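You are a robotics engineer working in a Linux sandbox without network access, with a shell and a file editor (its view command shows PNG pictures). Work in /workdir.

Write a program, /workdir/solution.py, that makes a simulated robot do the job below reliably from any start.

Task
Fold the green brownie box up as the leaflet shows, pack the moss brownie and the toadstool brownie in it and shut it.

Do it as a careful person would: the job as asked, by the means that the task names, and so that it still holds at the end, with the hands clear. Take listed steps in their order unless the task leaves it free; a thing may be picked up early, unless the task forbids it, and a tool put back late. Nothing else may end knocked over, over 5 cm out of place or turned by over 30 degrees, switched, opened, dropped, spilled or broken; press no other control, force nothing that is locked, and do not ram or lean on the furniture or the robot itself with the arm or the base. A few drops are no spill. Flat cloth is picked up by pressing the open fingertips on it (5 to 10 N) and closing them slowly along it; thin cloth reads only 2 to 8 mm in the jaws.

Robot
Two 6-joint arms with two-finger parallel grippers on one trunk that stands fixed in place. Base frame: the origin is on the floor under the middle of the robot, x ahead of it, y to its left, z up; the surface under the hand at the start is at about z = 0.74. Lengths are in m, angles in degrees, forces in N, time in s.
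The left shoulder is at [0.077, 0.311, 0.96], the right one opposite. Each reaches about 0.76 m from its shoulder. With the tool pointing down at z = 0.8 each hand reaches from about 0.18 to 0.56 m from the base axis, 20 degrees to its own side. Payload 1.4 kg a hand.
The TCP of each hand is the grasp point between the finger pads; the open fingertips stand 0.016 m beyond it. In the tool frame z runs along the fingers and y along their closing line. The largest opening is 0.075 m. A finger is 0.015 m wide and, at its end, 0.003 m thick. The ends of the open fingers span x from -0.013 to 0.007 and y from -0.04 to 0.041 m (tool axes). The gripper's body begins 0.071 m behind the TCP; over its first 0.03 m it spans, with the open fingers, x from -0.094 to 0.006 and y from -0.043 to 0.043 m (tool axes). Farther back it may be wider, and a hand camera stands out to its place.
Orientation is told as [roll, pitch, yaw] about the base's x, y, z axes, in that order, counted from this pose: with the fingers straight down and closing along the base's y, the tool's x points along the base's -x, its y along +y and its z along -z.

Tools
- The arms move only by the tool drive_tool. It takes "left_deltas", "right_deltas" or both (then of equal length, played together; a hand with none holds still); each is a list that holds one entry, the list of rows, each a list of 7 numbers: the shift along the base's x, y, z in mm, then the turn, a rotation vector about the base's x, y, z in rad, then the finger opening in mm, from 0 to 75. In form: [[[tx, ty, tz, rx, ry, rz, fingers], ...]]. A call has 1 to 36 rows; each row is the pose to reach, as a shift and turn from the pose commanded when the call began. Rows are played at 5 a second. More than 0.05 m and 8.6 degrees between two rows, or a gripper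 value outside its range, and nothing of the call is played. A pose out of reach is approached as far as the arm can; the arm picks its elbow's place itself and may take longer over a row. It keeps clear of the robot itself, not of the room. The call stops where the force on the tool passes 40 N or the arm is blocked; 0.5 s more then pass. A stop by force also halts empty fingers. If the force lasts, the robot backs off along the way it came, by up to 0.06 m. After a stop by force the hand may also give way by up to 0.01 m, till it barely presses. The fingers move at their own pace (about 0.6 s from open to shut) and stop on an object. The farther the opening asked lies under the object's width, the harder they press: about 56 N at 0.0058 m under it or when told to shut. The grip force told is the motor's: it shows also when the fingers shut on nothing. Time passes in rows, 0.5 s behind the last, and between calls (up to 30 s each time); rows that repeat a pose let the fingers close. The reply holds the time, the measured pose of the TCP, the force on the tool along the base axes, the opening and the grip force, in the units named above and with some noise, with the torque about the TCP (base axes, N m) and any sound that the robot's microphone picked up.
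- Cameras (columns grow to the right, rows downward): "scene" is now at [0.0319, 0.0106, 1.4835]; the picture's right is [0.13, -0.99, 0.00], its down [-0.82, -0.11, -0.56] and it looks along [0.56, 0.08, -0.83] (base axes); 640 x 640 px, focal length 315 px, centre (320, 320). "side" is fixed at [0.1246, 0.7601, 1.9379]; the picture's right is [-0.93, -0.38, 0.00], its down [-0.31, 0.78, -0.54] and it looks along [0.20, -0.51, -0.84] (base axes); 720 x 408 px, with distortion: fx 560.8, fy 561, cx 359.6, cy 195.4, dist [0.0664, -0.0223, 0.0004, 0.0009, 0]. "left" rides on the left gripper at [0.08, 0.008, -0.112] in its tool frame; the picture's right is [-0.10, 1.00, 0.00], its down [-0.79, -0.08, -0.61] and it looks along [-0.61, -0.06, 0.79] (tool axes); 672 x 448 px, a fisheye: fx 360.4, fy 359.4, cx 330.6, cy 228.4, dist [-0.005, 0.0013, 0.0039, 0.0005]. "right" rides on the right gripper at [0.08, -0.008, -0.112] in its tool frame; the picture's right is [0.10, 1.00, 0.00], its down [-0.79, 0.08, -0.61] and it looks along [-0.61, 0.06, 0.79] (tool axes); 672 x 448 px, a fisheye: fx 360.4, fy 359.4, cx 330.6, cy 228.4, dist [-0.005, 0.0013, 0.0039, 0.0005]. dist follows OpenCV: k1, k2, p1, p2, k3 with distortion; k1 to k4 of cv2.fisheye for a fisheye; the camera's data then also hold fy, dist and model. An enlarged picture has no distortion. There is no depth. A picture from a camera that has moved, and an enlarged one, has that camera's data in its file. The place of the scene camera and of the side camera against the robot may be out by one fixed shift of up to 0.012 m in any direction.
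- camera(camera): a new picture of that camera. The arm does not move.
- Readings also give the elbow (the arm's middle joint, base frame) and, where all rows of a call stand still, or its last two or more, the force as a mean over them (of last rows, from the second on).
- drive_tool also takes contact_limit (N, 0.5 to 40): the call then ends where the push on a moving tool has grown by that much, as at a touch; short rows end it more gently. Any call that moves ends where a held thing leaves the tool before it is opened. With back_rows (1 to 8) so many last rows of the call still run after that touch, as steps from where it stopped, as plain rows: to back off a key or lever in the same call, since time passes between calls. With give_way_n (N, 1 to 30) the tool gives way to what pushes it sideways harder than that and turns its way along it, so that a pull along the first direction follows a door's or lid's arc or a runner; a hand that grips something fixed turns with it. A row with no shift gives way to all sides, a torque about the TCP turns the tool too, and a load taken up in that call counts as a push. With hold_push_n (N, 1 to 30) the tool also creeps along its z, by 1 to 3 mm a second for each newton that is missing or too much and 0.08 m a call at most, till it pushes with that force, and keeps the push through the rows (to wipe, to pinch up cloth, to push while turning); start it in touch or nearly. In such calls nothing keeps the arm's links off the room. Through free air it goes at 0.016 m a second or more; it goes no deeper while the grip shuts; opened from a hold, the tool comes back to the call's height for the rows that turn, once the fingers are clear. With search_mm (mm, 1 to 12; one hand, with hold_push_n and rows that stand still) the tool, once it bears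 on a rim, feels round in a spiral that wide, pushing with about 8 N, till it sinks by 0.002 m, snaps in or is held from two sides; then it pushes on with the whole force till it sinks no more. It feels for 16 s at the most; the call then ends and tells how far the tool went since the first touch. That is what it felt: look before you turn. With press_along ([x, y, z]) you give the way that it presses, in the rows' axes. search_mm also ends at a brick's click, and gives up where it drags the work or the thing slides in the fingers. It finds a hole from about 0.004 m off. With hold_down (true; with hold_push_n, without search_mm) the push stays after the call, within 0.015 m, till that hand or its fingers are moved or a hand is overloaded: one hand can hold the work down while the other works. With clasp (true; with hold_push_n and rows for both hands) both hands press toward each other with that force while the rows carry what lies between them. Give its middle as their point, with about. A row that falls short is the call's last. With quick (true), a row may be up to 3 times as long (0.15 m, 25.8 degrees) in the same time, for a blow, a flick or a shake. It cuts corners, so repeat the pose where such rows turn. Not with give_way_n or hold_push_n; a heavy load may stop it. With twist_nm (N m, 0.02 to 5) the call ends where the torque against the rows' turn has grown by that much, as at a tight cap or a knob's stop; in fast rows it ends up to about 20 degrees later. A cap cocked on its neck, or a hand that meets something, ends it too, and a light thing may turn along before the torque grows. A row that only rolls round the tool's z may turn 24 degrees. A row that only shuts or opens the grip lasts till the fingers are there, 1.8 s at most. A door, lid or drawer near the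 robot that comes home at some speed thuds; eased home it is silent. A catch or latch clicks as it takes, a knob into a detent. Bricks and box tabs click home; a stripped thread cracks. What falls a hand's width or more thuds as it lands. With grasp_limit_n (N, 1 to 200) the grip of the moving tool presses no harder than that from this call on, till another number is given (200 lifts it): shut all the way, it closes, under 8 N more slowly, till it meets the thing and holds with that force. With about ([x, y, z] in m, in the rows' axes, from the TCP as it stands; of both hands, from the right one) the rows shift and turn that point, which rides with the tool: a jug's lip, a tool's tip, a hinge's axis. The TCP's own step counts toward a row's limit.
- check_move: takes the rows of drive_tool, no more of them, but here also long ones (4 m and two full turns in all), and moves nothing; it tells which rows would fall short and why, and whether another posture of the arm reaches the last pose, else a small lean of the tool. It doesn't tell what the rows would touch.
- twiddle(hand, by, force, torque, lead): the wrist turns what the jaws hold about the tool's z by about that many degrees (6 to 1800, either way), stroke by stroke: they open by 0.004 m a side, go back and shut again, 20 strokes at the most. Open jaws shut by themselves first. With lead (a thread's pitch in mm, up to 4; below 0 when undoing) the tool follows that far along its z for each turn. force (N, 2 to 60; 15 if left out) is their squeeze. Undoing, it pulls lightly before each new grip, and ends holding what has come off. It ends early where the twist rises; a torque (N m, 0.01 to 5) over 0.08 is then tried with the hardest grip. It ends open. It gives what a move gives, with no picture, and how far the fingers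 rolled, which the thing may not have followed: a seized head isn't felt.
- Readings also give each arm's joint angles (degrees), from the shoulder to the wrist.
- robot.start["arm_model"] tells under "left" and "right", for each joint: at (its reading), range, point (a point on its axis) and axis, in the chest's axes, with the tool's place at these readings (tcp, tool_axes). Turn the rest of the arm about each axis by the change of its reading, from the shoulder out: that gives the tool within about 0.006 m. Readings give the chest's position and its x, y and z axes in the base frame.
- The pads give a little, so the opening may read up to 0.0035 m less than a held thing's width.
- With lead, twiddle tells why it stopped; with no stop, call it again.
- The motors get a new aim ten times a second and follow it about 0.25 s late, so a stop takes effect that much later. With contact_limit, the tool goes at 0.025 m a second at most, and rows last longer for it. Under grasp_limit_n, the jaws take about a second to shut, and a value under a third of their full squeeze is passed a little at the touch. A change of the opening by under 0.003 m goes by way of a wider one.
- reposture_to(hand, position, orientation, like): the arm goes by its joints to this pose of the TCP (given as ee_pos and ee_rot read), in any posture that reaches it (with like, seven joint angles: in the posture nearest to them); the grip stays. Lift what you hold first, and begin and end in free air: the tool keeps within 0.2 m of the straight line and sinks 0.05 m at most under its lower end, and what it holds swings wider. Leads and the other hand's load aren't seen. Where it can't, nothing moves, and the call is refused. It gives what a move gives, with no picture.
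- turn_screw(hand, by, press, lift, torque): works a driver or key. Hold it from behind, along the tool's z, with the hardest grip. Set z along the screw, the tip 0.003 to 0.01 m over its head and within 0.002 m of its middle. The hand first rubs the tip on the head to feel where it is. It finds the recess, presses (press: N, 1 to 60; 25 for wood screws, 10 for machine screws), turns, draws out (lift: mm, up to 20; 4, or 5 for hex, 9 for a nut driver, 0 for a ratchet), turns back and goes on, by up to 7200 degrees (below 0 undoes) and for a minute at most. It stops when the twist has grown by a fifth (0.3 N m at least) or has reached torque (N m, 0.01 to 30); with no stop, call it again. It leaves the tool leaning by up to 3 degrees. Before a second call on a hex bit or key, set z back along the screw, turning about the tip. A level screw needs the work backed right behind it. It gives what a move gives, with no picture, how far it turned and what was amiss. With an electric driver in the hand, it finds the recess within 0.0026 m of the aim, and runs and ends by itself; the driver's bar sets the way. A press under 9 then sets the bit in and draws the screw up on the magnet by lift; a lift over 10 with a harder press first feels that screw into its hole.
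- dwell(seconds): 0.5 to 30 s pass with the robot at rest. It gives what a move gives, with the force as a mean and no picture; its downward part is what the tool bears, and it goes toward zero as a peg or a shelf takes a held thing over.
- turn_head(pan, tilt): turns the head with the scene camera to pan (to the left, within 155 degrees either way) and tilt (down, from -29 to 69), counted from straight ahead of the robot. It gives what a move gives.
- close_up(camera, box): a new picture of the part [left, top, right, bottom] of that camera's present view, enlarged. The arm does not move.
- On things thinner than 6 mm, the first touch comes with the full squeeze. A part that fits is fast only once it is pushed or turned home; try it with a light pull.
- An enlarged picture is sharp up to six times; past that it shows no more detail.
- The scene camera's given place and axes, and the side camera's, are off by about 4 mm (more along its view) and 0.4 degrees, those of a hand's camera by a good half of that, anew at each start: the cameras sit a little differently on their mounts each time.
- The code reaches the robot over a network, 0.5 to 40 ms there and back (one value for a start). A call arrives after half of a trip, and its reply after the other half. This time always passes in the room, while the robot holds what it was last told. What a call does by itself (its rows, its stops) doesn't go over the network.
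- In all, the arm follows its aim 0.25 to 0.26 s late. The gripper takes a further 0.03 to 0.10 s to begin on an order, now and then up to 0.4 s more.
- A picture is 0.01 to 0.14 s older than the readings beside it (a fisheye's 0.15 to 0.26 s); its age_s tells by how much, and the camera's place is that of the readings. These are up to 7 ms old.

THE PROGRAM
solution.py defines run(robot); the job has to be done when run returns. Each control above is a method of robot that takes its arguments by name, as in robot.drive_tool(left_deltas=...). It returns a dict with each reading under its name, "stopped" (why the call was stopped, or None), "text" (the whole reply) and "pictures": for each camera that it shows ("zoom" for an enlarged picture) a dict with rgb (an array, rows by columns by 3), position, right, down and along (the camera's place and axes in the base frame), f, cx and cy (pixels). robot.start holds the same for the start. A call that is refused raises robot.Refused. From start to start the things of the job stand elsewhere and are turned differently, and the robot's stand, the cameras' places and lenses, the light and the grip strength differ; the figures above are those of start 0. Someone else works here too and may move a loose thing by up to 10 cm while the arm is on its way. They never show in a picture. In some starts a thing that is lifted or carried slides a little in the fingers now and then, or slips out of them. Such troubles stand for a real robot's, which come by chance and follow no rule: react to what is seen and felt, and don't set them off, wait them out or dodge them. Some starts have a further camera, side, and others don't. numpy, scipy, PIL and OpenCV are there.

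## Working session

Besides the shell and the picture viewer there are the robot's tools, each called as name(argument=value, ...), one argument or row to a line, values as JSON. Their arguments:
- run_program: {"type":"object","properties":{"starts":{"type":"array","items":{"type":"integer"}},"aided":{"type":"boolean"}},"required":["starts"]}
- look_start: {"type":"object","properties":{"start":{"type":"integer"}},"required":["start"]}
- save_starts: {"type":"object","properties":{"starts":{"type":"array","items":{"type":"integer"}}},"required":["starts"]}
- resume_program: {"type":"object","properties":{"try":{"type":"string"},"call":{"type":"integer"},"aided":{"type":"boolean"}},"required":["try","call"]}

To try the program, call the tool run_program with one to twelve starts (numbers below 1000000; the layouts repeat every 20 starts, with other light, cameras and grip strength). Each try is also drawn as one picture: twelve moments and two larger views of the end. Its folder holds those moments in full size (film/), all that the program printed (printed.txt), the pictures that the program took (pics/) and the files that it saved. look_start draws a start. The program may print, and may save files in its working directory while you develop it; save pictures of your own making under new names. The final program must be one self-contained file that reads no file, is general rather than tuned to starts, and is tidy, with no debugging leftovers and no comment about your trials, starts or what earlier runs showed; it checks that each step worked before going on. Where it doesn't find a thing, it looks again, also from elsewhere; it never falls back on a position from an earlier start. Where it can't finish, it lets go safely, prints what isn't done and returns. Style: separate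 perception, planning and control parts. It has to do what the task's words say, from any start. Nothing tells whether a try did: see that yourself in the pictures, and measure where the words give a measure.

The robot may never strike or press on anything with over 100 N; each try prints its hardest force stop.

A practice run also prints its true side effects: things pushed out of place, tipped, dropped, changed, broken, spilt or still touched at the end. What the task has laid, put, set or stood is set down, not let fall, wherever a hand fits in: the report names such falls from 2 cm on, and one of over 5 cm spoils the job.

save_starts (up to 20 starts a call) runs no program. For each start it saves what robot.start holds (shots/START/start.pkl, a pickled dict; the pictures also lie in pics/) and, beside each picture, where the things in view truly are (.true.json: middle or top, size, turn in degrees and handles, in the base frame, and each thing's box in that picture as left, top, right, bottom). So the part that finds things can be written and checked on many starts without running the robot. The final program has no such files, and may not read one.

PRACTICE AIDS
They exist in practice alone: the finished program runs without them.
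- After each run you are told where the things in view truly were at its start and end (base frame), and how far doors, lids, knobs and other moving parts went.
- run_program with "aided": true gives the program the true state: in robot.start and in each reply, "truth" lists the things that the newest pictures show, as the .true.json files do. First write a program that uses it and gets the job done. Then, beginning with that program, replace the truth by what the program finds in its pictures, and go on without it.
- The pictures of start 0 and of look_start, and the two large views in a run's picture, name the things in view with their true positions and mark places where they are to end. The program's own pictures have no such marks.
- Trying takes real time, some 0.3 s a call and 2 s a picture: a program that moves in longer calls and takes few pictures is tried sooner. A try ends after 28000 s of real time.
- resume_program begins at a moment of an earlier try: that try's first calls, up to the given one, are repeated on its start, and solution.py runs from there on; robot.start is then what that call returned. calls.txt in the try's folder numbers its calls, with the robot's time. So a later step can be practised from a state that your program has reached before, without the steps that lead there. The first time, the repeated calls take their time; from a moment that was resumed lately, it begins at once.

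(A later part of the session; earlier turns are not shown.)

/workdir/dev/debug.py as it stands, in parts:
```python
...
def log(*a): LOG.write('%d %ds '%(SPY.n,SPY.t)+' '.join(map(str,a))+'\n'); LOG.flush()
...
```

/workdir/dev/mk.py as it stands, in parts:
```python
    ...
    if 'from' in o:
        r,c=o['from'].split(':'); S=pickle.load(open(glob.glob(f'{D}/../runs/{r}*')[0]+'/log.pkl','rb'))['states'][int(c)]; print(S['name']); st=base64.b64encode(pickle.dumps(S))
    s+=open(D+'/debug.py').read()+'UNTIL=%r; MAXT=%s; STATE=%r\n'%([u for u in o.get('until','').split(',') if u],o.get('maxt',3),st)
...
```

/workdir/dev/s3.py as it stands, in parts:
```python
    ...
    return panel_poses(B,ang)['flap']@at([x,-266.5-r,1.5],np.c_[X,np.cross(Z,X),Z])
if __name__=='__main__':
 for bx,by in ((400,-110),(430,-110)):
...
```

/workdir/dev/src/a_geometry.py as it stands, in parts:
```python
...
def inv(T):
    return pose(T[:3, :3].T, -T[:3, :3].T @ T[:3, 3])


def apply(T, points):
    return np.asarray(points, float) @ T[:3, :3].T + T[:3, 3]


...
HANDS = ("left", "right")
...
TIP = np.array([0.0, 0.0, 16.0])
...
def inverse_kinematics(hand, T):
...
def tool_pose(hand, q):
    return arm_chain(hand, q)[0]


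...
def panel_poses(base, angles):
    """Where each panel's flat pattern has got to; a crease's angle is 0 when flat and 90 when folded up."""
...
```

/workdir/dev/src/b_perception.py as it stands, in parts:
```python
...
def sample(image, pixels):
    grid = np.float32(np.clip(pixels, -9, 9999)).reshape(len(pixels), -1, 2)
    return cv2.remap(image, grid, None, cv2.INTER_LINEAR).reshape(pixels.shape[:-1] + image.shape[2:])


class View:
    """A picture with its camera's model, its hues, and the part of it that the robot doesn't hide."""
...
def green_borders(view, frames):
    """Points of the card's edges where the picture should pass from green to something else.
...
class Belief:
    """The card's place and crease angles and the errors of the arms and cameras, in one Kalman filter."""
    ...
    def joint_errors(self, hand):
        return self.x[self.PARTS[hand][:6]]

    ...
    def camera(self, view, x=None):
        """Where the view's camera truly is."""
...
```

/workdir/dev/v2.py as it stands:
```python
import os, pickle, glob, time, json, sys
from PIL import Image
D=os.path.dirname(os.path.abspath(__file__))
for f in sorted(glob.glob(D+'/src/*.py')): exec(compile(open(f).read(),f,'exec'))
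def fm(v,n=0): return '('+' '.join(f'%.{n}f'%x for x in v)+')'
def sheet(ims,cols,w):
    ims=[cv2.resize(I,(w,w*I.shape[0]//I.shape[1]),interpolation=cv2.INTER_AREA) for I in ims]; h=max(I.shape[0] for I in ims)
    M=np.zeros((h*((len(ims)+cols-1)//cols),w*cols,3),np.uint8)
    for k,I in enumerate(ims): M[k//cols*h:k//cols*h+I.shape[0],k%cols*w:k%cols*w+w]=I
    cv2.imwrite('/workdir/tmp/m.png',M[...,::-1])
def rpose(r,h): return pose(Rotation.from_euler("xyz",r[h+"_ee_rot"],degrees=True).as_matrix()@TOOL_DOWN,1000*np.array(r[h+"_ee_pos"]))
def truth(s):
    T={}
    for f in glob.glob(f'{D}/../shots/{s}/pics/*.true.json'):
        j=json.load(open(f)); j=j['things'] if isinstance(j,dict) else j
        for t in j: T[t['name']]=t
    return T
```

run_program(
  starts=[13,1,6],
  aided=true,
)

```text
start 13: the program ran to its end; ended at 478 s after 287 calls; force stops 1, the hardest at 40 N; side effects: bake box front is still touched; picture: runs/048_start13/film.png
truly, at the start (base frame, m): green brownie box middle [0.447, -0.144, 0.741], turned 179.0 degrees; moss brownie middle [0.452, 0.139, 0.758], turned -88.0 degrees; green brownie box inside top [0.447, -0.145, 0.743], turned 179.0 degrees; toadstool brownie middle [0.572, 0.142, 0.758], turned -88.0 degrees; green brownie box right side middle [0.344, -0.141, 0.741], turned to -0.0 degrees (shut 90.0, open 0.0); green brownie box right back ear middle [0.342, -0.239, 0.741], turned to 0.0 degrees (shut 90.0, open 0.0); green brownie box back wall middle [0.445, -0.247, 0.741], turned to -0.0 degrees (shut 90.0, open 0.0); cottage door middle [0.458, 0.422, 0.775], turned -90.0 degrees; wafer ridge roll middle [0.348, 0.37, 0.76], turned 0.0 degrees; green brownie box right front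 ear middle [0.347, -0.043, 0.741], turned to -0.0 degrees (shut 90.0, open 0.0); marble wafer board middle [0.348, 0.37, 0.748], turned -90.0 degrees; green brownie box right lid wing middle [0.352, -0.346, 0.741], turned to 0.0 degrees (shut 90.0, open 0.0); forked fir half middle [0.508, 0.412, 0.788], turned -90.0 degrees; green brownie box front wall middle [0.45, -0.04, 0.741], turned to -0.0 degrees (shut 90.0, open 0.0); green brownie box lid middle [0.442, -0.345, 0.741], turned to -0.0 degrees (shut 90.0, open 0.0); green brownie box left side middle [0.55, -0.146, 0.741], turned to -0.0 degrees (shut 90.0, open 0.0)
truly, at the end (base frame, m): green brownie box middle [0.402, -0.279, 0.742], turned -178.0 degrees; moss brownie middle [0.452, 0.139, 0.758], turned -88.0 degrees; green brownie box inside top [0.403, -0.28, 0.744], turned -178.0 degrees; toadstool brownie middle [0.572, 0.142, 0.758], turned -88.0 degrees; green brownie box right front ear middle [0.36, -0.21, 0.772], turned to 88.4 degrees (shut 90.0, open 0.0); green brownie box front wall middle [0.4, -0.175, 0.741], turned to 0.7 degrees (shut 90.0, open 0.0); green brownie box wall top middle [0.399, -0.142, 0.744], turned to 47.4 degrees (shut 90.0, open 0.0); green brownie box inner wall middle [0.398, -0.119, 0.77], turned to 1.4 degrees (shut 90.0, open 0.0); green brownie box left front ear middle [0.442, -0.208, 0.772], turned to 88.5 degrees (shut 90.0, open 0.0); green brownie box right side middle [0.332, -0.28, 0.774], turned to 91.9 degrees (shut 90.0, open 0.0); green brownie box left side middle [0.473, -0.276, 0.774], turned to 91.8 degrees (shut 90.0, open 0.0); green brownie box right back ear middle [0.363, -0.348, 0.774], turned to 89.4 degrees (shut 90.0, open 0.0);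 green brownie box left back ear middle [0.445, -0.346, 0.774], turned to 89.4 degrees (shut 90.0, open 0.0); green brownie box back wall middle [0.405, -0.382, 0.743], turned to -1.0 degrees (shut 90.0, open 0.0); green brownie box right lid wing middle [0.318, -0.486, 0.742], turned to 0.2 degrees (shut 90.0, open 0.0); green brownie box lid middle [0.408, -0.48, 0.742], turned to -0.1 degrees (shut 90.0, open 0.0)
truly, parts that move: green brownie box right side turns from 90 (shut) to 0 (open) degrees: -0 at the start, -0 to 160.1 on the way, 91.9 at the end; green brownie box right back ear turns from 90 (shut) to 0 (open) degrees: 0 at the start, -74.7 to 152.7 on the way, 89.4 at the end; green brownie box back wall turns from 90 (shut) to 0 (open) degrees: -0 at the start, -2.1 to 9.3 on the way, -1 at the end; green brownie box right front ear turns from 90 (shut) to 0 (open) degrees: -0 at the start, -74.8 to 150.6 on the way, 88.4 at the end; green brownie box right lid wing turns from 90 (shut) to 0 (open) degrees: 0 at the start, 0 to 0.2 on the way, 0.2 at the end; green brownie box front wall turns from 90 (shut) to 0 (open) degrees: -0 at the start, -3.9 to 90.3 on the way, 0.7 at the end; green brownie box lid turns from 90 (shut) to 0 (open) degrees: -0 at the start, -0.2 to 0.2 on the way, -0.1 at the end; green brownie box left side turns from 90 (shut) to 0 (open) degrees: -0 at the start, -0 to 160 on the way, 91.8 at the end
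Trying to loosen the near side: stopped in row 4 (right hand): the force on the tool passed its limit at 40 N (the readings are from after the stop); the commanded pose is now the measured one
Trying to click its tabs home: left hand out of reach, approached as far as the arm can: row 6 (row 6: the arm would meet the other arm; short by 0.029 m and 0.0 degrees)
Trying to click its tabs home: the left jaws closed to 0.0 mm
halted

start 1: the program ran to its end; ended at 376 s after 316 calls; force stops 0; side effects: none; picture: runs/048_start1/film.png
truly, at the start (base frame, m): green brownie box middle [0.27, -0.127, 0.741], turned -177.0 degrees; moss brownie middle [0.402, 0.192, 0.758], turned -113.0 degrees; green brownie box inside top [0.27, -0.129, 0.743], turned -177.0 degrees; toadstool brownie middle [0.513, 0.146, 0.758], turned -113.0 degrees; marble brownie board middle [0.458, 0.169, 0.744], turned -113.0 degrees; forked fir half middle [0.408, 0.358, 0.788], turned -90.0 degrees; green brownie box back wall middle [0.276, -0.23, 0.741], turned to -0.0 degrees (shut 90.0, open 0.0); green brownie box left side middle [0.373, -0.122, 0.741], turned to -0.0 degrees (shut 90.0, open 0.0); pointed fir half middle [0.458, 0.358, 0.792], turned -90.0 degrees; cottage fence middle [0.358, 0.375, 0.771], turned -90.0 degrees; green brownie box inner wall middle [0.261, 0.045, 0.741], turned to -0.0 degrees (shut 90.0, open 0.0); green brownie box left back ear middle [0.378, -0.219, 0.741], turned to 0.0 degrees (shut 90.0, open 0.0); green brownie box right side middle [0.167, -0.133, 0.741], turned to -0.0 degrees (shut 90.0, open 0.0); green brownie box front wall middle [0.265, -0.024, 0.741], turned to -0.0 degrees (shut 90.0, open 0.0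); green brownie box wall top middle [0.263, 0.011, 0.741], turned to -0.0 degrees (shut 90.0, open 0.0); green brownie box right back ear middle [0.173, -0.23, 0.741], turned to 0.0 degrees (shut 90.0, open 0.0)
truly, at the end (base frame, m): green brownie box middle [0.413, -0.204, 0.741], turned 168.0 degrees; moss brownie middle [0.402, 0.192, 0.758], turned -113.0 degrees; green brownie box inside top [0.413, -0.206, 0.743], turned 168.0 degrees; toadstool brownie middle [0.513, 0.146, 0.758], turned -113.0 degrees; green brownie box back wall middle [0.392, -0.305, 0.742], turned to 0.0 degrees (shut 90.0, open 0.0); green brownie box left side middle [0.514, -0.225, 0.742], turned to 0.2 degrees (shut 90.0, open 0.0); green brownie box right side middle [0.312, -0.182, 0.742], turned to 0.2 degrees (shut 90.0, open 0.0); green brownie box left back ear middle [0.494, -0.321, 0.742], turned to 0.1 degrees (shut 90.0, open 0.0); green brownie box right back ear middle [0.292, -0.278, 0.742], turned to 0.3 degrees (shut 90.0, open 0.0); green brownie box front wall middle [0.435, -0.103, 0.742], turned to 0.0 degrees (shut 90.0, open 0.0); wafer ridge roll middle [0.248, 0.42, 0.76], turned 0.0 degrees; green brownie box left front ear middle [0.534, -0.13, 0.742], turned to 0.3 degrees (shut 90.0, open 0.0); green brownie box lid middle [0.371, -0.401, 0.742], turned to -0.0 degrees (shut 90.0, open 0.0); green brownie box right front ear middle [0.333, -0.087, 0.742], turned to 0.2 degrees (shut 90.0, open 0.0); green brownie box wall top middle [0.442, -0.069, 0.742], turned to 0.0 degrees (shut 90.0, open 0.0); cottage door middle [0.358, 0.472, 0.775], turned -90.0 degrees
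truly, parts that move: green brownie box back wall turns from 90 (shut) to 0 (open) degrees: -0 at the start, -0 to 0.1 on the way, 0 at the end; green brownie box left side turns from 90 (shut) to 0 (open) degrees: -0 at the start, -0 to 0.3 on the way, 0.2 at the end; green brownie box inner wall turns from 90 (shut) to 0 (open) degrees: -0 at the start, -0 to -0 on the way, -0 at the end; green brownie box left back ear turns from 90 (shut) to 0 (open) degrees: 0 at the start, 0 to 0.2 on the way, 0.1 at the end; green brownie box right side turns from 90 (shut) to 0 (open) degrees: -0 at the start, -0 to 0.3 on the way, 0.2 at the end; green brownie box front wall turns from 90 (shut) to 0 (open) degrees: -0 at the start, -0 to -0 on the way, 0 at the end; green brownie box wall top turns from 90 (shut) to 0 (open) degrees: -0 at the start, -0 to -0 on the way, 0 at the end; green brownie box right back ear turns from 90 (shut) to 0 (open) degrees: 0 at the start, 0 to 0.3 on the way, 0.3 at the end
Trying to loosen the near side: the blank doesn't follow
Trying to loosen the near side: the blank doesn't follow
Trying to loosen the near side: the blank doesn't follow
halted

start 6: the program ran to its end; ended at 418 s after 338 calls; force stops 0; side effects: none; picture: runs/048_start6/film.png
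truly, at the start (base frame, m): green brownie box middle [0.448, -0.182, 0.741], turned 156.0 degrees; moss brownie middle [0.554, 0.151, 0.758], turned -120.0 degrees; green brownie box inside top [0.448, -0.183, 0.743], turned 156.0 degrees; toadstool brownie middle [0.658, 0.092, 0.758], turned -120.0 degrees; green brownie box right back ear middle [0.315, -0.229, 0.741], turned to 0.0 degrees (shut 90.0, open 0.0); green brownie box right side middle [0.354, -0.14, 0.741], turned to -0.0 degrees (shut 90.0, open 0.0); green brownie box back wall middle [0.407, -0.276, 0.741], turned to -0.0 degrees (shut 90.0, open 0.0); wafer ridge roll middle [0.348, 0.37, 0.76], turned 0.0 degrees; green brownie box right front ear middle [0.394, -0.051, 0.741], turned to -0.0 degrees (shut 90.0, open 0.0); marble wafer board middle [0.348, 0.37, 0.748], turned -90.0 degrees; green brownie box right lid wing middle [0.283, -0.332, 0.741], turned to 0.0 degrees (shut 90.0, open 0.0); green brownie box lid middle [0.367, -0.366, 0.741], turned to -0.0 degrees (shut 90.0, open 0.0); green brownie box front wall middle [0.49, -0.087, 0.741], turned to -0.0 degrees (shut 90.0, open 0.0); cottage door middle [0.458, 0.422, 0.775], turned -90.0 degrees; green brownie box left back ear middle [0.503, -0.313, 0.741], turned to 0.0 degrees (shut 90.0, open 0.0); green brownie box left side middle [0.543, -0.223, 0.741], turned to -0.0 degrees (shut 90.0, open 0.0)
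truly, at the end (base frame, m): green brownie box middle [0.399, -0.217, 0.742], turned 175.0 degrees; moss brownie middle [0.554, 0.151, 0.758], turned -120.0 degrees; green brownie box inside top [0.399, -0.219, 0.743], turned 175.0 degrees; toadstool brownie middle [0.658, 0.092, 0.758], turned -120.0 degrees; green brownie box back wall middle [0.39, -0.32, 0.742], turned to 0.0 degrees (shut 90.0, open 0.0); green brownie box right side middle [0.297, -0.208, 0.746], turned to 8.8 degrees (shut 90.0, open 0.0); green brownie box left side middle [0.502, -0.226, 0.742], turned to 0.2 degrees (shut 90.0, open 0.0); green brownie box right back ear middle [0.289, -0.305, 0.746], turned to 0.3 degrees (shut 90.0, open 0.0); green brownie box left back ear middle [0.493, -0.323, 0.742], turned to 0.1 degrees (shut 90.0, open 0.0); green brownie box front wall middle [0.409, -0.114, 0.742], turned to -0.0 degrees (shut 90.0, open 0.0); green brownie box right front ear middle [0.306, -0.111, 0.746], turned to 0.0 degrees (shut 90.0, open 0.0); green brownie box left front ear middle [0.511, -0.129, 0.742], turned to -0.0 degrees (shut 90.0, open 0.0); green brownie box lid middle [0.382, -0.417, 0.742], turned to -0.0 degrees (shut 90.0, open 0.0); green brownie box wall top middle [0.412, -0.079, 0.741], turned to 0.0 degrees (shut 90.0, open 0.0); wafer ridge roll middle [0.348, 0.37, 0.76], turned 0.0 degrees; green brownie box right lid wing middle [0.291, -0.413, 0.742], turned to 0.1 degrees (shut 90.0, open 0.0)
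truly, parts that move: green brownie box right back ear turns from 90 (shut) to 0 (open) degrees: 0 at the start, 0 to 0.3 on the way, 0.3 at the end; green brownie box right side turns from 90 (shut) to 0 (open) degrees: -0 at the start, -0 to 32.7 on the way, 8.8 at the end; green brownie box back wall turns from 90 (shut) to 0 (open) degrees: -0 at the start, -0 to 0.1 on the way, 0 at the end; green brownie box right front ear turns from 90 (shut) to 0 (open) degrees: -0 at the start, -0 to 0.1 on the way, 0 at the end; green brownie box right lid wing turns from 90 (shut) to 0 (open) degrees: 0 at the start, 0 to 0.1 on the way, 0.1 at the end; green brownie box lid turns from 90 (shut) to 0 (open) degrees: -0 at the start, -0.1 to -0 on the way, -0 at the end; green brownie box front wall turns from 90 (shut) to 0 (open) degrees: -0 at the start, -0 to 0.1 on the way, -0 at the end; green brownie box left back ear turns from 90 (shut) to 0 (open) degrees: 0 at the start, 0 to 0.1 on the way, 0.1 at the end
Trying to loosen the near side: the blank doesn't follow
Trying to loosen the near side: the blank doesn't follow
Trying to loosen the far side: the blank doesn't follow
halted
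```

```bash
cd /workdir; cut -c1-210 runs/048_start13/log.txt
```

```text
0 0s == find the blank
5 4s  #5 S ok 533*0.89 (450 -148)-2 mv2 err(3 -4 1)-1.2 t0/0 
5 4s =>  
5 4s == loosen the near side
6 9s look loosen_side:1171>drag_blank:1151>pin:1095>approach:1082 
8 10s  #8 R ok 195*0.92 (450 -146)-2 mv2 err(3 -2 1)-1.1 t0/0 
14 20s look loosen_side:1171>drag_blank:1166 
17 21s  #16 S ok 331*0.90 (417 -205)-6 mv13 err(2 -6 -1)-0.6 t0/0 
17 21s  #17 R ok 216*0.83 (416 -205)-6 mv1 err(1 -6 -1)-0.7 t0/0 
18 24s look loosen_side:1171>drag_blank:1151>pin:1095>approach:1082 
20 25s  #20 R ok 183*0.91 (416 -205)-6 mv0 err(1 -6 -1)-0.7 t0/0 
27 35s look loosen_side:1171>drag_blank:1166 
30 36s  #29 S ok 332*0.90 (410 -213)-6 mv6 err(0 -6 0)-0.9 t0/0 
30 36s  #30 R ok 215*0.84 (410 -214)-6 mv1 err(-0 -7 1)-0.9 t0/0 
31 41s look loosen_side:1172>approach:1082 
33 42s  #33 R ok 176*0.70 (409 -214)-6 mv1 err(-1 -7 0)-1.0 t0/0 
37 46s   stopped stopped in row 4 (right hand): the force on the tool passed its limit at 40 N (the readings are from after the stop); the commanded pose is now the me
37 46s !! <run_path>.Stumble: stopped in row 4 (right hand): the force on the tool passed its limit at 40 N (the readings are from after the stop); the commanded pose is now the measured one ['loosen_side:1176'
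39 49s   jaws right 75.2->75.2 (90,None)
42 53s   jaws left 75.2->75.2 (90,None)
45 59s look recover:1132 
47 60s  #47 S ok 504*0.90 (409 -213)-6 mv0 err(-1 -6 1)-1.0 t0/0 
47 60s =>  
47 60s == loosen the near side
48 65s look loosen_side:1172>approach:1082 
50 66s  #50 R ok 155*0.68 (409 -213)-6 mv0 err(-1 -6 0)-1.0 t0/0 
58 79s   jaws right 74.8->66.4 (51,20)
60 83s   jaws right 57.6->74.4 (75,None)
61 85s look loosen_side:1191 
64 86s  #63 S ok 227*0.88 (407 -213)-6 mv2 err(-1 -6 0)-1.0 t0/0 
64 86s  #64 R ok 134*0.81 (405 -213)-6 mv2 err(-3 -6 1)-1.0 t0/0 
64 86s =>  ns=9
64 86s == loosen the far side
65 91s look loosen_side:1171>drag_blank:1151>pin:1095>approach:1082 
67 92s  #67 R ok 200*0.78 (405 -214)-6 mv1 err(-3 -7 1)-1.1 t0/0 
73 101s look loosen_side:1171>drag_blank:1166 
76 103s  #75 S ok 228*0.91 (382 -215)-3 mv10 err(-3 -6 1)-0.9 t0/0 
76 103s  #76 R ok 214*0.78 (381 -214)-3 mv1 err(-4 -5 1)-0.9 t0/0 
77 107s look loosen_side:1172>approach:1082 
79 108s  #79 R ok 216*0.66 (383 -214)-3 mv1 err(-2 -5 1)-0.8 t0/0 
90 123s   jaws right 74.8->68.0 (51,20)
92 127s   jaws right 58.4->74.0 (75,None)
93 129s look loosen_side:1191 
96 130s  #95 S ok 251*0.89 (381 -214)-3 mv2 err(-2 -5 1)-0.5 t0/0 
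96 130s  #96 R ok 153*0.80 (381 -215)-3 mv0 err(-2 -6 1)-0.6 t0/0 
96 130s =>  ns=10 fs=9
96 130s == fold the far side up
97 135s look fold_side:1196>approach:1082 
99 136s  #99 R ok 230*0.77 (381 -215)-3 mv0 err(-2 -6 0)-0.6 t0/0 
100 142s look fold_side:1197>pin:1095>approach:1082 l g0 F(-1 -1 2)
102 143s  #102 L ok 250*0.81 (380 -214)-2 mv1 err(-3 -5 0)-0.4 t0/0 
106 149s look fold_side:1198 l g0 F(-3 6 17)
108 150s  #108 R ok 211*0.82 (384 -216)-2 mv4 err(-3 -4 0)-0.3 t0/0 
114 161s look fold_side:1211 l g0 F(-3 6 16)
117 162s  #116 R ok 213*0.82 (382 -217)-2 mv2 err(-5 -4 0)-0.2 t0/0 fs=137~1/137 ffe=-4~3/-5 fbe=-4~2/-5
117 162s  #117 S ok 154*0.75 (384 -217)-2 mv2 err(-3 -4 1)-0.2 t0/0 
118 164s look fold_side:1211 l g0 F(-3 6 18)
121 165s  #120 R ok 216*0.73 (384 -218)-2 mv1 err(-3 -5 0)-0.2 t0/0 fs=145~1/144 ffe=-23~5/-21 fbe=-21~1/-21
121 165s  #121 S ok 139*0.78 (384 -218)-2 mv0 err(-3 -5 0)-0.2 t0/0 ffe=-23~5/-21
122 167s look fold_side:1211 l g0 F(-4 5 16)
125 168s  #124 R ok 224*0.77 (385 -218)-2 mv1 err(-2 -5 0)-0.1 t0/0 fs=148~1/147 ffe=-33~7/-28 fbe=-29~1/-28
125 168s  #125 S ok 126*0.78 (385 -218)-2 mv1 err(-2 -5 0)-0.2 t0/0 ffe=-32~5/-28
129 190s look fold_side:1225 l g0 F(-0 1 -3)
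132 191s  #131 R ok 234*0.74 (386 -219)-2 mv2 err(-2 -5 1)-0.4 t0/0 fs=95~1/96 ffe=-19~6/-42 fbe=-11~8/-42
132 191s  #132 S ok 198*0.76 (385 -219)-2 mv1 err(-3 -5 1)-0.3 t0/0 ffe=-20~6/-42 fbe=-11~8/-42
132 191s =>  ns=10 fs=95 ffe=-20 fbe=-11
132 191s == fold the near side up
133 195s look fold_side:1196>approach:1082 
135 196s  #135 L ok 338*0.83 (385 -219)-2 mv1 err(-3 -5 1)-0.2 t0/0 ffe=-20~6/-42 fbe=-35~1/-42
136 199s look fold_side:1197>pin:1095>approach:1082 r g10 F(-1 0 3)
138 200s  #138 R ok 231*0.67 (385 -219)-2 mv0 err(-3 -5 1)-0.2 t0/0 ffe=-20~6/-42 fbe=-35~1/-42
141 205s look fold_side:1198 r g0 F(2 -2 22)
143 206s  #143 L ok 212*0.75 (385 -220)-2 mv1 err(-3 -6 0)-0.3 t0/0 ffe=-21~6/-42 fbe=-35~1/-42
149 217s look fold_side:1211 r g0 F(2 -2 23)
152 218s  #151 L ok 185*0.73 (390 -217)-2 mv6 err(2 -3 0)+0.1 t0/0 ffe=-21~6/-42 fbe=-35~1/-42
152 218s  #152 S NO 121*0.59 (390 -217)-2 mv0 err(2 -3 0)+0.1 t0/0 ffe=-21~6/-42 fbe=-35~1/-42
153 220s look fold_side:1211 r g0 F(2 0 23)
156 221s  #155 L ok 138*0.86 (391 -219)-2 mv2 err(3 -5 0)+0.2 t0/0 ns=152~1/152 nfe=-43~1/-46 nbe=-44~3/-46 ffe=-22~6/-42 fbe=-35~1/-42
156 221s  #156 S NO 118*0.82 (391 -219)-2 mv0 err(3 -5 0)+0.2 t0/0 nfe=-43~1/-47 nbe=-44~3/-47 ffe=-22~6/-42 fbe=-35~1/-42
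157 223s look fold_side:1211 r g0 F(2 -2 23)
160 224s  #159 L ok 84*0.75 (391 -220)-1 mv2 err(3 -6 1)+0.6 t0/0 ns=155~1/160 nfe=-69~2/-72 nbe=-65~5/-72 ffe=-23~5/-42 fbe=-35~1/-42
160 224s  #160 S ok 143*0.92 (387 -220)-2 mv4 err(-1 -6 -0)-0.2 t0/0 ns=158~1/160 nbe=-73~2/-72 ffe=-38~2/-42 fbe=-35~1/-42
163 244s look fold_side:1225 r g0 F(-0 1 -3)
166 245s  #165 L ok 288*0.89 (385 -220)-2 mv2 err(-4 -6 1)-0.5 t0/0 nfe=-44~1/-42 ffe=-39~2/-42 fbe=-35~1/-42
166 245s  #166 S ok 121*0.87 (386 -219)-2 mv1 err(-3 -5 1)-0.4 t0/0 fbe=-35~1/-42
166 245s =>  ns=95 nfe=-44 nbe=-41 fs=95 ffe=-40 fbe=-35
166 245s == fold the near front ear in
167 249s look fold_ear:1231>approach:1082 
169 250s  #169 R ok 291*0.92 (386 -219)-2 mv0 err(-3 -5 1)-0.3 t0/0 fbe=-35~1/-42
170 256s look fold_ear:1232>pin:1095>approach:1082 l g0 F(1 -1 3)
172 257s  #172 L ok 315*0.90 (385 -217)-2 mv2 err(-4 -3 1)-0.1 t0/0 fbe=-35~1/-42
177 267s look fold_ear:1240>approach:1082 l g0 F(-1 2 22)
179 268s  #179 R ok 141*0.84 (385 -217)-2 mv0 err(-4 -2 -1)-0.3 t0/0 fbe=-35~1/-42
181 273s   jaws right 43.6->2.4 (0,30)
185 291s   jaws right 2.4->24.4 (24,None)
186 293s look fold_ear:1254 l g0 F(-1 1 23)
188 294s  #188 R ok 372*0.91 (383 -217)-2 mv1 err(-4 -2 -0)-0.3 t0/0 ns=92~1/92 fbe=-36~1/-42
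188 294s =>  ns=92 nfe=89 nbe=-42 fs=95 ffe=-42 fbe=-36
188 294s == fold the far front ear in
189 298s look fold_ear:1240>approach:1082 l g0 F(-0 1 23)
191 299s  #191 R ok 270*0.86 (383 -217)-3 mv0 err(-4 -2 -0)-0.6 t0/0 fbe=-36~1/-42
193 303s   jaws right 44.4->4.0 (0,30)
197 321s   jaws right 2.4->24.4 (24,None)
198 322s look fold_ear:1254 l g0 F(-2 2 22)
200 323s  #200 R ok 212*0.81 (383 -218)-3 mv1 err(-5 -3 -0)-0.6 t0/0 fs=91~1/92 ffe=90~1/90 fbe=-36~1/-41
200 323s =>  ns=92 nfe=90 nbe=-42 fs=91 ffe=90 fbe=-36
200 323s == fold the far back ear in
201 328s look fold_ear:1240>approach:1082 l g0 F(-1 2 22)
203 329s  #203 R ok 282*0.83 (383 -219)-2 mv1 err(-5 -4 -0)-0.4 t0/0 fbe=-38~1/-41
205 334s   jaws right 44.4->2.4 (0,30)
209 352s   jaws right 2.4->24.4 (24,None)
210 353s look fold_ear:1254 l g0 F(-2 2 21)
212 354s  #212 R ok 297*0.86 (388 -220)-1 mv5 err(-7 -4 -1)-0.6 t1/0 fs=91~1/92 fbe=91~1/91
212 354s =>  ns=92 nfe=89 nbe=-42 fs=91 ffe=90 fbe=91
212 354s == fold the near back ear in
213 358s look fold_ear:1240>approach:1082 l g0 F(-2 2 21)
215 359s  #215 R ok 242*0.97 (391 -219)-1 mv4 err(-4 -3 -1)-0.6 t0/0 
217 363s   jaws right 44.4->2.4 (0,30)
221 382s   jaws right 2.4->24.4 (24,None)
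222 383s look fold_ear:1254 l g0 F(-1 2 21)
224 384s  #224 R ok 484*0.93 (388 -218)-2 mv3 err(-2 -3 -0)-0.2 t0/0 ns=91~0/91 nbe=91~1/91
224 384s =>  ns=91 nfe=89 nbe=91 fs=92 ffe=90 fbe=91
224 384s == roll the front wall over
226 390s look roll_wall:1262>approach:1082 l g0 F(1 1 -3)
228 391s  #228 R ok 195*0.94 (387 -218)-2 mv1 err(-3 -3 -0)-0.2 t0/0 
229 394s look roll_wall:1263>approach:1082 l g0 F(2 -0 3)
231 395s  #231 L ok 303*0.88 (386 -217)-2 mv2 err(-4 -2 -0)-0.0 t0/0 
233 398s   jaws right 36.4->2.0 (0,200)
239 412s look roll_wall:1280 l g0 F(6 -4 -2) r g2 F(-2 -2 11)
243 413s  #241 S ok 243*0.94 (405 -116)-3 mv3 err(-3 -4 -1)-0.4 t0/0 F=88~1/89 T=5~4/5 I=7~4/4
243 413s  #242 L ok 95*0.93 (405 -115)-4 mv1 err(-3 -3 -0)-0.5 t0/0 T=5~4/5 I=7~4/4
243 413s  #243 R ok 148*0.94 (405 -115)-3 mv0 err(-3 -3 -0)-0.5 t0/0 T=5~4/5 I=7~4/4
244 419s look roll_wall:1285 r g2 F(-1 -2 12)
247 420s  #246 L NO 101*0.63 (405 -115)-3 mv0 err(-7 1 0)+1.5 t0/0 T=90~10/70 I=62~10/8
247 420s  #247 S ok 76*0.80 (405 -118)-5 mv3 err(-7 -2 1)+0.1 t0/0 T=90~10/70 I=62~10/8
250 424s   jaws right 2.0->24.0 (24,None)
251 425s =>  F=90 T=90 I=62 ns=90 nfe=90 nbe=91 fs=90 ffe=90 fbe=91
251 425s == click its tabs home
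252 427s !! <run_path>.Stumble: left hand out of reach, approached as far as the arm can: row 6 (row 6: the arm would meet the other arm; short by 0.029 m and 0.0 degrees) ['click_wall:1297', 'approach:1081', '
254 430s   jaws right 24.0->39.2 (39,None)
257 434s   jaws left 43.6->58.8 (59,None)
260 443s look recover:1132 
262 444s  #262 S ok 458*0.78 (386 -172)-0 mv57 err(-3 -2 -0)-0.2 t0/0 T=92~21 I=63~22 fs=92~1
262 444s =>  F=90 T=92 I=63 ns=90 nfe=90 nbe=90 fs=92 ffe=90 fbe=91
262 444s == click its tabs home
263 449s look click_wall:1297>approach:1082 
265 450s  #265 L ok 321*0.68 (385 -172)-0 mv1 err(-0 2 1)-1.0 t0/0 F=90~1/62 T=100~16/56 I=66~21/5
267 455s   jaws left 34.0->5.6 (0,200)
270 459s   jaws left 2.4->2.4 (0,20)
271 460s   jaws left 2.4->2.8 (0,8)
275 466s look click_wall:1316 
278 467s  #277 L NO 293*0.28 (385 -172)-0 mv0 err(-1 80 -0)-2.0 t0/0 F=90~1/16 T=84~10/48 I=75~10/2 ns=89~0/92
278 467s  #278 S NO 290*0.21 (385 -172)-0 mv0 err(-1 80 -0)-2.0 t0/0 F=90~1/16 T=84~10/48 I=75~10/2 ns=89~0/92
280 467s  #280 S ok 333*0.92 (384 -254)1 mv2 err(-2 -2 -1)-0.8 t0/0 F=90~1/16 T=84~10/48 I=75~10/2
280 467s  #277 L NO 208*0.50 (384 -254)1 mv0 err(-2 -2 -1)-0.8 t0/0 F=90~1/16 T=84~10/48 I=75~10/2
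280 467s  #278 S ok 332*0.92 (384 -254)1 mv0 err(-2 -2 -1)-0.7 t0/0 F=90~1/16 T=84~10/48 I=75~10/2
280 467s =>  F=90 T=84 I=75 ns=90 nfe=90 nbe=90 fs=93 ffe=90 fbe=91
280 467s == click its tabs home
281 471s look click_wall:1297>approach:1082 
283 472s  #283 L NO 295*0.58 (384 -254)1 mv0 err(-2 -2 -1)-0.7 t0/0 F=90~1/16 T=84~10/48 I=75~10/2
285 472s  #285 S ok 264*0.92 (384 -254)1 mv0 err(-2 -2 -0)-0.8 t0/0 F=90~1/16 T=84~10/48 I=75~10/2
285 472s  #283 L NO 293*0.60 (384 -254)1 mv0 err(-2 -2 -0)-0.8 t0/0 F=90~1/16 T=84~10/48 I=75~10/2
287 477s   jaws left 34.4->0.0 (0,200)
287 477s !! <run_path>.Stumble: the left jaws closed to 0.0 mm ['click_wall:1304', 'grasp:1104']
287 477s end left (0.4 -1.0 1.7 0.0 -1.5 -2.7) right (0.3 -0.5 1.0 -0.3 -0.7 0.0)
```

```bash
cd /workdir; grep -v look runs/048_start1/log.txt | cut -c1-120 | head -30; echo; grep -v look runs/048_start6/log.txt | cut -c1-120 | head -24
```

```text
0 0s == find the blank
5 4s  #5 S ok 261*0.92 (263 -132)3 mv4 err(-7 -5 1)+0.1 t0/0 
5 4s =>  
5 4s == loosen the near side
8 9s  #8 R ok 177*0.75 (264 -131)3 mv2 err(-6 -4 1)+0.1 t0/0 
21 26s  #20 S NO 322*0.09 (419 -216)-6 mv0 err(37 -36 -0)+0.6 t0/0 
21 26s  #21 R ok 204*0.91 (385 -194)-7 mv40 err(3 -14 -0)+0.4 t0/0 
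24 30s  #24 R ok 180*0.93 (384 -192)-7 mv3 err(2 -12 -1)+0.3 t0/0 
36 44s  #35 S ok 346*0.88 (396 -202)-9 mv17 err(3 -9 0)-0.3 t0/0 
36 44s  #36 R ok 202*0.98 (392 -203)-10 mv5 err(-1 -10 1)-0.7 t0/0 
39 48s  #39 R ok 194*0.93 (392 -203)-10 mv0 err(-1 -10 0)-0.6 t0/0 
50 61s  #49 S ok 338*0.88 (399 -211)-11 mv6 err(-1 -11 0)-0.6 t0/0 
50 61s  #50 R ok 205*0.97 (398 -212)-11 mv1 err(-2 -12 0)-0.7 t0/0 
53 65s  #53 R ok 183*0.93 (399 -211)-11 mv0 err(-1 -11 0)-0.6 t0/0 
62 75s  #61 S ok 339*0.88 (400 -212)-11 mv6 err(-1 -11 0)-0.6 t0/0 
62 75s  #62 R ok 207*0.97 (400 -212)-11 mv0 err(-1 -11 1)-0.6 t0/0 
65 79s  #65 R ok 189*0.96 (400 -213)-11 mv0 err(-1 -12 0)-0.6 t0/0 
74 89s  #73 S ok 341*0.88 (400 -213)-10 mv5 err(-2 -12 0)-0.5 t0/0 
74 89s  #74 R ok 207*0.98 (400 -213)-10 mv0 err(-2 -12 1)-0.5 t0/0 
77 93s  #77 R ok 191*0.95 (400 -213)-11 mv0 err(-2 -12 0)-0.5 t0/0 
88 104s  #87 S ok 340*0.88 (401 -213)-11 mv3 err(-1 -12 -1)-0.5 t0/0 
88 104s  #88 R ok 205*0.98 (401 -213)-10 mv0 err(-1 -12 -0)-0.5 t0/0 
91 109s  #91 R ok 187*0.96 (401 -213)-11 mv0 err(-1 -12 -1)-0.5 t0/0 
100 119s  #99 S ok 340*0.88 (402 -214)-11 mv2 err(-2 -12 -1)+0.3 t0/0 
100 119s  #100 R ok 204*0.98 (402 -214)-11 mv0 err(-2 -12 -0)+0.4 t0/0 
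103 123s  #103 R ok 188*0.96 (402 -214)-11 mv0 err(-2 -12 -0)+0.3 t0/0 
112 133s  #111 S ok 339*0.88 (403 -215)-11 mv2 err(-2 -13 0)+0.2 t0/0 
112 133s  #112 R ok 209*0.96 (403 -215)-11 mv0 err(-2 -13 1)+0.2 t0/0 
112 133s !! <run_path>.Stumble: the blank doesn't follow ['loosen_side:1171', 'drag_blank:1167']
114 136s   jaws right 74.9->74.9 (90,None)

0 0s == find the blank
5 4s  #5 S ok 495*0.91 (444 -182)-24 mv3 err(-4 -0 1)-0.0 t0/0 
5 4s =>  
5 4s == loosen the near side
8 9s  #8 R ok 173*0.93 (439 -181)-24 mv4 err(-9 1 1)-0.0 t0/0 
16 19s  #15 S ok 287*0.88 (416 -209)-15 mv9 err(-10 -1 0)+0.3 t0/0 
16 19s  #16 R ok 216*0.87 (415 -210)-15 mv1 err(-11 -2 1)+0.2 t0/0 
19 24s  #19 R ok 174*0.94 (415 -210)-15 mv0 err(-11 -2 1)+0.1 t0/0 
28 34s  #27 S ok 293*0.87 (412 -214)-13 mv5 err(-11 -2 -1)-0.1 t0/0 
28 34s  #28 R ok 200*0.90 (412 -214)-13 mv1 err(-11 -2 -0)-0.2 t0/0 
31 38s  #31 R ok 178*0.96 (412 -214)-13 mv0 err(-11 -2 -0)-0.2 t0/0 
40 49s  #39 S ok 314*0.89 (410 -219)-11 mv1 err(-12 -3 -1)-0.3 t0/0 
40 49s  #40 R ok 202*0.95 (410 -218)-11 mv0 err(-12 -2 -0)-0.3 t0/0 
43 53s  #43 R ok 172*0.94 (410 -218)-11 mv0 err(-12 -2 -0)-0.4 t0/0 
52 63s  #51 S ok 319*0.88 (409 -217)-11 mv4 err(-12 -2 -1)+0.3 t0/0 
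52 63s  #52 R ok 198*0.95 (409 -216)-11 mv1 err(-12 -1 -0)+0.4 t0/0 
55 67s  #55 R ok 182*0.91 (408 -217)-11 mv0 err(-13 -2 -0)+0.3 t0/0 
64 77s  #63 S ok 322*0.89 (409 -216)-11 mv4 err(-13 -1 -1)+0.4 t0/0 
64 77s  #64 R ok 196*0.95 (409 -216)-11 mv1 err(-13 -1 -0)+0.5 t0/0 
67 82s  #67 R ok 173*0.97 (408 -216)-11 mv0 err(-14 -1 -0)+0.4 t0/0 
76 92s  #75 S ok 320*0.89 (409 -217)-10 mv2 err(-13 -2 0)+0.5 t0/0 
76 92s  #76 R ok 196*0.92 (409 -216)-10 mv0 err(-13 -1 1)+0.5 t0/0 
79 96s  #79 R ok 171*0.96 (408 -217)-11 mv0 err(-14 -2 1)+0.5 t0/0 
88 106s  #87 S ok 316*0.88 (409 -216)-10 mv4 err(-14 -0 0)+0.7 t0/0 
```

```bash
cd /workdir; ls runs/048_start13/pics | tail -30 | tr '\n' ' '; cat > dev/ov.py <<'E'
# ov.py RUN n1,n2,.. [cols] [width] [raw]: logged views with the fitted borders (yellow found, red not), guess in blue
from v2 import *
def rundir(r): return glob.glob(f'{D}/../runs/{r}*')[0]
def load(r): return pickle.load(open(rundir(r)+'/log.pkl','rb'))
def getview(r,L,n):
    a=L['all'][n]; f=glob.glob(f'{rundir(r)}/pics/{n:03d}_*.png'); f=[x for x in f if ('zoom' if a['args'][2] is not None else a['camera']) in os.path.basename(x)][0]
    return View(a['camera'],{**a['pic'],'rgb':np.array(Image.open(f).convert('RGB'))},*a['args'])
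def belief_of(s):
    b=Belief(); b.x,b.P,b.base=s[0].copy(),s[1].copy(),s[2].copy(); return b
def frames_of(b,v): return np.array(list(panel_poses(inv(b.camera(v))@b.base,b.angles).values()))
def overlay(v,after=None,before=None,text=''):
    I=v.picture['rgb'].astype(float); I=255*np.clip(I/np.percentile(I,99),0,1)**.8
    if after is not None: I[v.clear==0]*=[.8,.8,1]
    I=np.uint8(I).copy(); slope=np.float32(np.dstack(np.gradient(v.green)[::-1]))
    if before is not None:
        for p in green_borders(v,before)[2]: cv2.circle(I,tuple(np.int32(p.round())),1,(0,80,255),-1)
    if after is not None:
        pn,pt,px,n=green_borders(v,after)
        if len(px):
            o=np.arange(-2,3)-.7; ok=(-(sample(slope,px[:,None]+o[:,None]*n[:,None])*n[:,None]).sum(2)).sum(1)>.3
            for p,k in zip(px,ok): cv2.circle(I,tuple(np.int32(p.round())),2,(255,255,0) if k else (255,0,0),-1)
    cv2.putText(I,text,(4,22),0,.7,(255,0,255),2); return I
if __name__=='__main__':
    r=sys.argv[1]; L=load(r); ims=[]; A=sys.argv[3:]+[None]*3
    for n in map(int,sys.argv[2].split(',')):
        v=getview(r,L,n); w=[w for w in L['views'] if w['n']==n]
        ims.append(overlay(v,frames_of(belief_of(w[0]['after']),v),frames_of(belief_of(w[0]['before']),v),str(n)) if w and not A[2] else overlay(v,text=str(n)))
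    sheet(ims,int(A[0] or 3),int(A[1] or 500))
E
cat > dev/calls.py <<'E'
# calls.py RUN a b: per call the true tip in the card frame (by the belief at the next view), aim lead, gap, force
from ov import *
r=sys.argv[1]; L=load(r); a,b=int(sys.argv[2]),int(sys.argv[3])
for n,name,k,rep,wh in L['calls']:
    if not a<=n<=b or name in('camera','close_up'): continue
    w=[w for w in L['views'] if w['n']<=n] or L['views'][:1]; B=belief_of(w[-1]['after']); o=''
    for h in HANDS:
        if h+'_deltas' in k:
            T=inv(B.base)@tool_pose(h,inverse_kinematics(h,rpose(rep,h))+B.joint_errors(h))
            o+=' %s[%d] tip%s z%s y%s g%.1f F%s M%s'%(h[0],len(k[h+'_deltas'][0]),fm(apply(T,TIP),1),fm(T[:3,2],2),fm(T[:3,1],2),rep[h+'_finger_gap']*1000,fm(B.base[:3,:3].T@rep[h+'_contact_force']),fm(B.base[:3,:3].T@rep[h+'_moment'],2))
    print(n,wh.split('>')[0].split(':')[-1],name[:5],o,rep.get('heard',''),(rep.get('stopped') or '')[:60])
E
cd dev; python3 ov.py 048_start13 241,242,243,246,247,262 3 520; python3 calls.py 048_start13 232 251
```

```text
268_left.json 268_left.png 279_zoom.json 279_zoom.png 280_left.json 280_left.png 281_right.json 281_right.png 285_left.json 285_left.png 286_zoom.json 286_zoom.png 302_zoom.json 302_zoom.png 305_left.json 305_left.png 318_left.json 318_left.png 319_zoom.json 319_zoom.png 320_scene.json 320_scene.png 321_zoom.json 321_zoom.png 324_left.json 324_left.png 325_scene.json 325_scene.png 326_zoom.json 326_zoom.png 232 1264 drive  r[3] tip(-73.2 -25.6 35.6) z(-0.01 0.50 -0.87) y(-1.00 -0.00 0.01) g36.4 F(1 -0 2) M(-0.09 0.12 0.03)  
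233 1265 drive  r[3] tip(-71.7 -25.4 35.5) z(-0.00 0.50 -0.87) y(-1.00 -0.00 0.00) g2.0 F(1 -0 4) M(-0.19 0.02 0.02)  
234 1268 drive  l[5] tip(-30.7 220.5 16.6) z(0.30 -0.71 -0.64) y(0.30 0.71 -0.64) g0.0 F(-0 2 4) M(-0.02 0.06 -0.09) r[5] tip(-72.8 -36.1 42.6) z(-0.00 0.63 -0.78) y(-1.00 0.01 0.01) g2.0 F(-5 3 2) M(-0.30 -0.03 -0.09)  
235 1269 drive  l[4] tip(-32.5 187.8 16.0) z(0.29 -0.71 -0.64) y(0.31 0.70 -0.64) g0.0 F(-5 5 4) M(0.05 0.07 -0.13)  
236 1270 drive  r[8] tip(-70.6 -27.5 34.8) z(0.00 0.49 -0.87) y(-1.00 -0.00 -0.00) g2.0 F(4 -1 8) M(-0.04 0.08 0.08)  
237 1271 drive  l[19] tip(-8.0 65.6 116.1) z(0.29 -0.72 -0.64) y(0.31 0.70 -0.65) g0.0 F(-7 8 0) M(-0.08 -0.08 -0.08)  
238 1274 drive  l[13] tip(11.1 174.9 111.3) z(0.28 -0.71 -0.64) y(0.31 0.70 -0.64) g0.0 F(8 -4 -3) M(0.04 -0.01 0.11) r[13] tip(-59.4 80.8 36.0) z(0.01 0.50 -0.87) y(-1.00 0.02 -0.01) g2.0 F(-4 -5 7) M(0.35 0.06 0.08)  
239 1276 drive  r[5] tip(-59.7 79.7 35.2) z(0.02 0.49 -0.87) y(-1.00 0.02 -0.01) g2.0 F(-2 -2 11) M(0.29 0.03 0.01)  
240 1280 dwell   
244 1281 drive  l[20] tip(16.3 50.2 70.8) z(0.44 -0.25 -0.86) y(0.12 0.97 -0.22) g34.4 F(-12 9 19) M(0.10 0.10 -0.11)  
245 1285 dwell   
248 1288 drive  l[5] tip(13.9 54.3 68.7) z(0.40 -0.05 -0.91) y(0.01 1.00 -0.05) g24.0 F(-7 8 10) M(-0.03 -0.03 -0.20)  
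249 1289 drive  r[4] tip(-71.0 -24.6 36.5) z(0.01 0.49 -0.87) y(-1.00 0.00 -0.01) g2.0 F(2 -0 1) M(-0.05 0.05 -0.14)  
250 1290 drive  r[2] tip(-71.0 -24.5 36.5) z(0.01 0.49 -0.87) y(-1.00 0.00 -0.01) g24.0 F(2 0 0) M(0.03 -0.02 0.00)  
251 1291 drive  r[4] tip(-72.6 -25.9 103.4) z(-0.00 0.50 -0.87) y(-1.00 -0.00 -0.00) g24.0 F(-2 1 -4) M(-0.06 -0.09 -0.09)  Traceback (most recent call last):
  File "/workdir/dev/ov.py", line 26, in <module>
    v=getview(r,L,n); w=[w for w in L['views'] if w['n']==n]
  File "/workdir/dev/ov.py", line 6, in getview
    a=L['all'][n]; f=glob.glob(f'{rundir(r)}/pics/{n:03d}_*.png'); f=[x for x in f if ('zoom' if a['args'][2] is not None else a['camera']) in os.path.basename(x)][0]
                                                                     ~~~~~~~~~~~~~~~~~~~~~~~~~~~~~~~~~~~~~~~~~~~~~~~~~~~~~~~~~~~~~~~~~~~~~~~~~~~~~~~~~~~~~~~~~~~~~~^^^
IndexError: list index out of range
```

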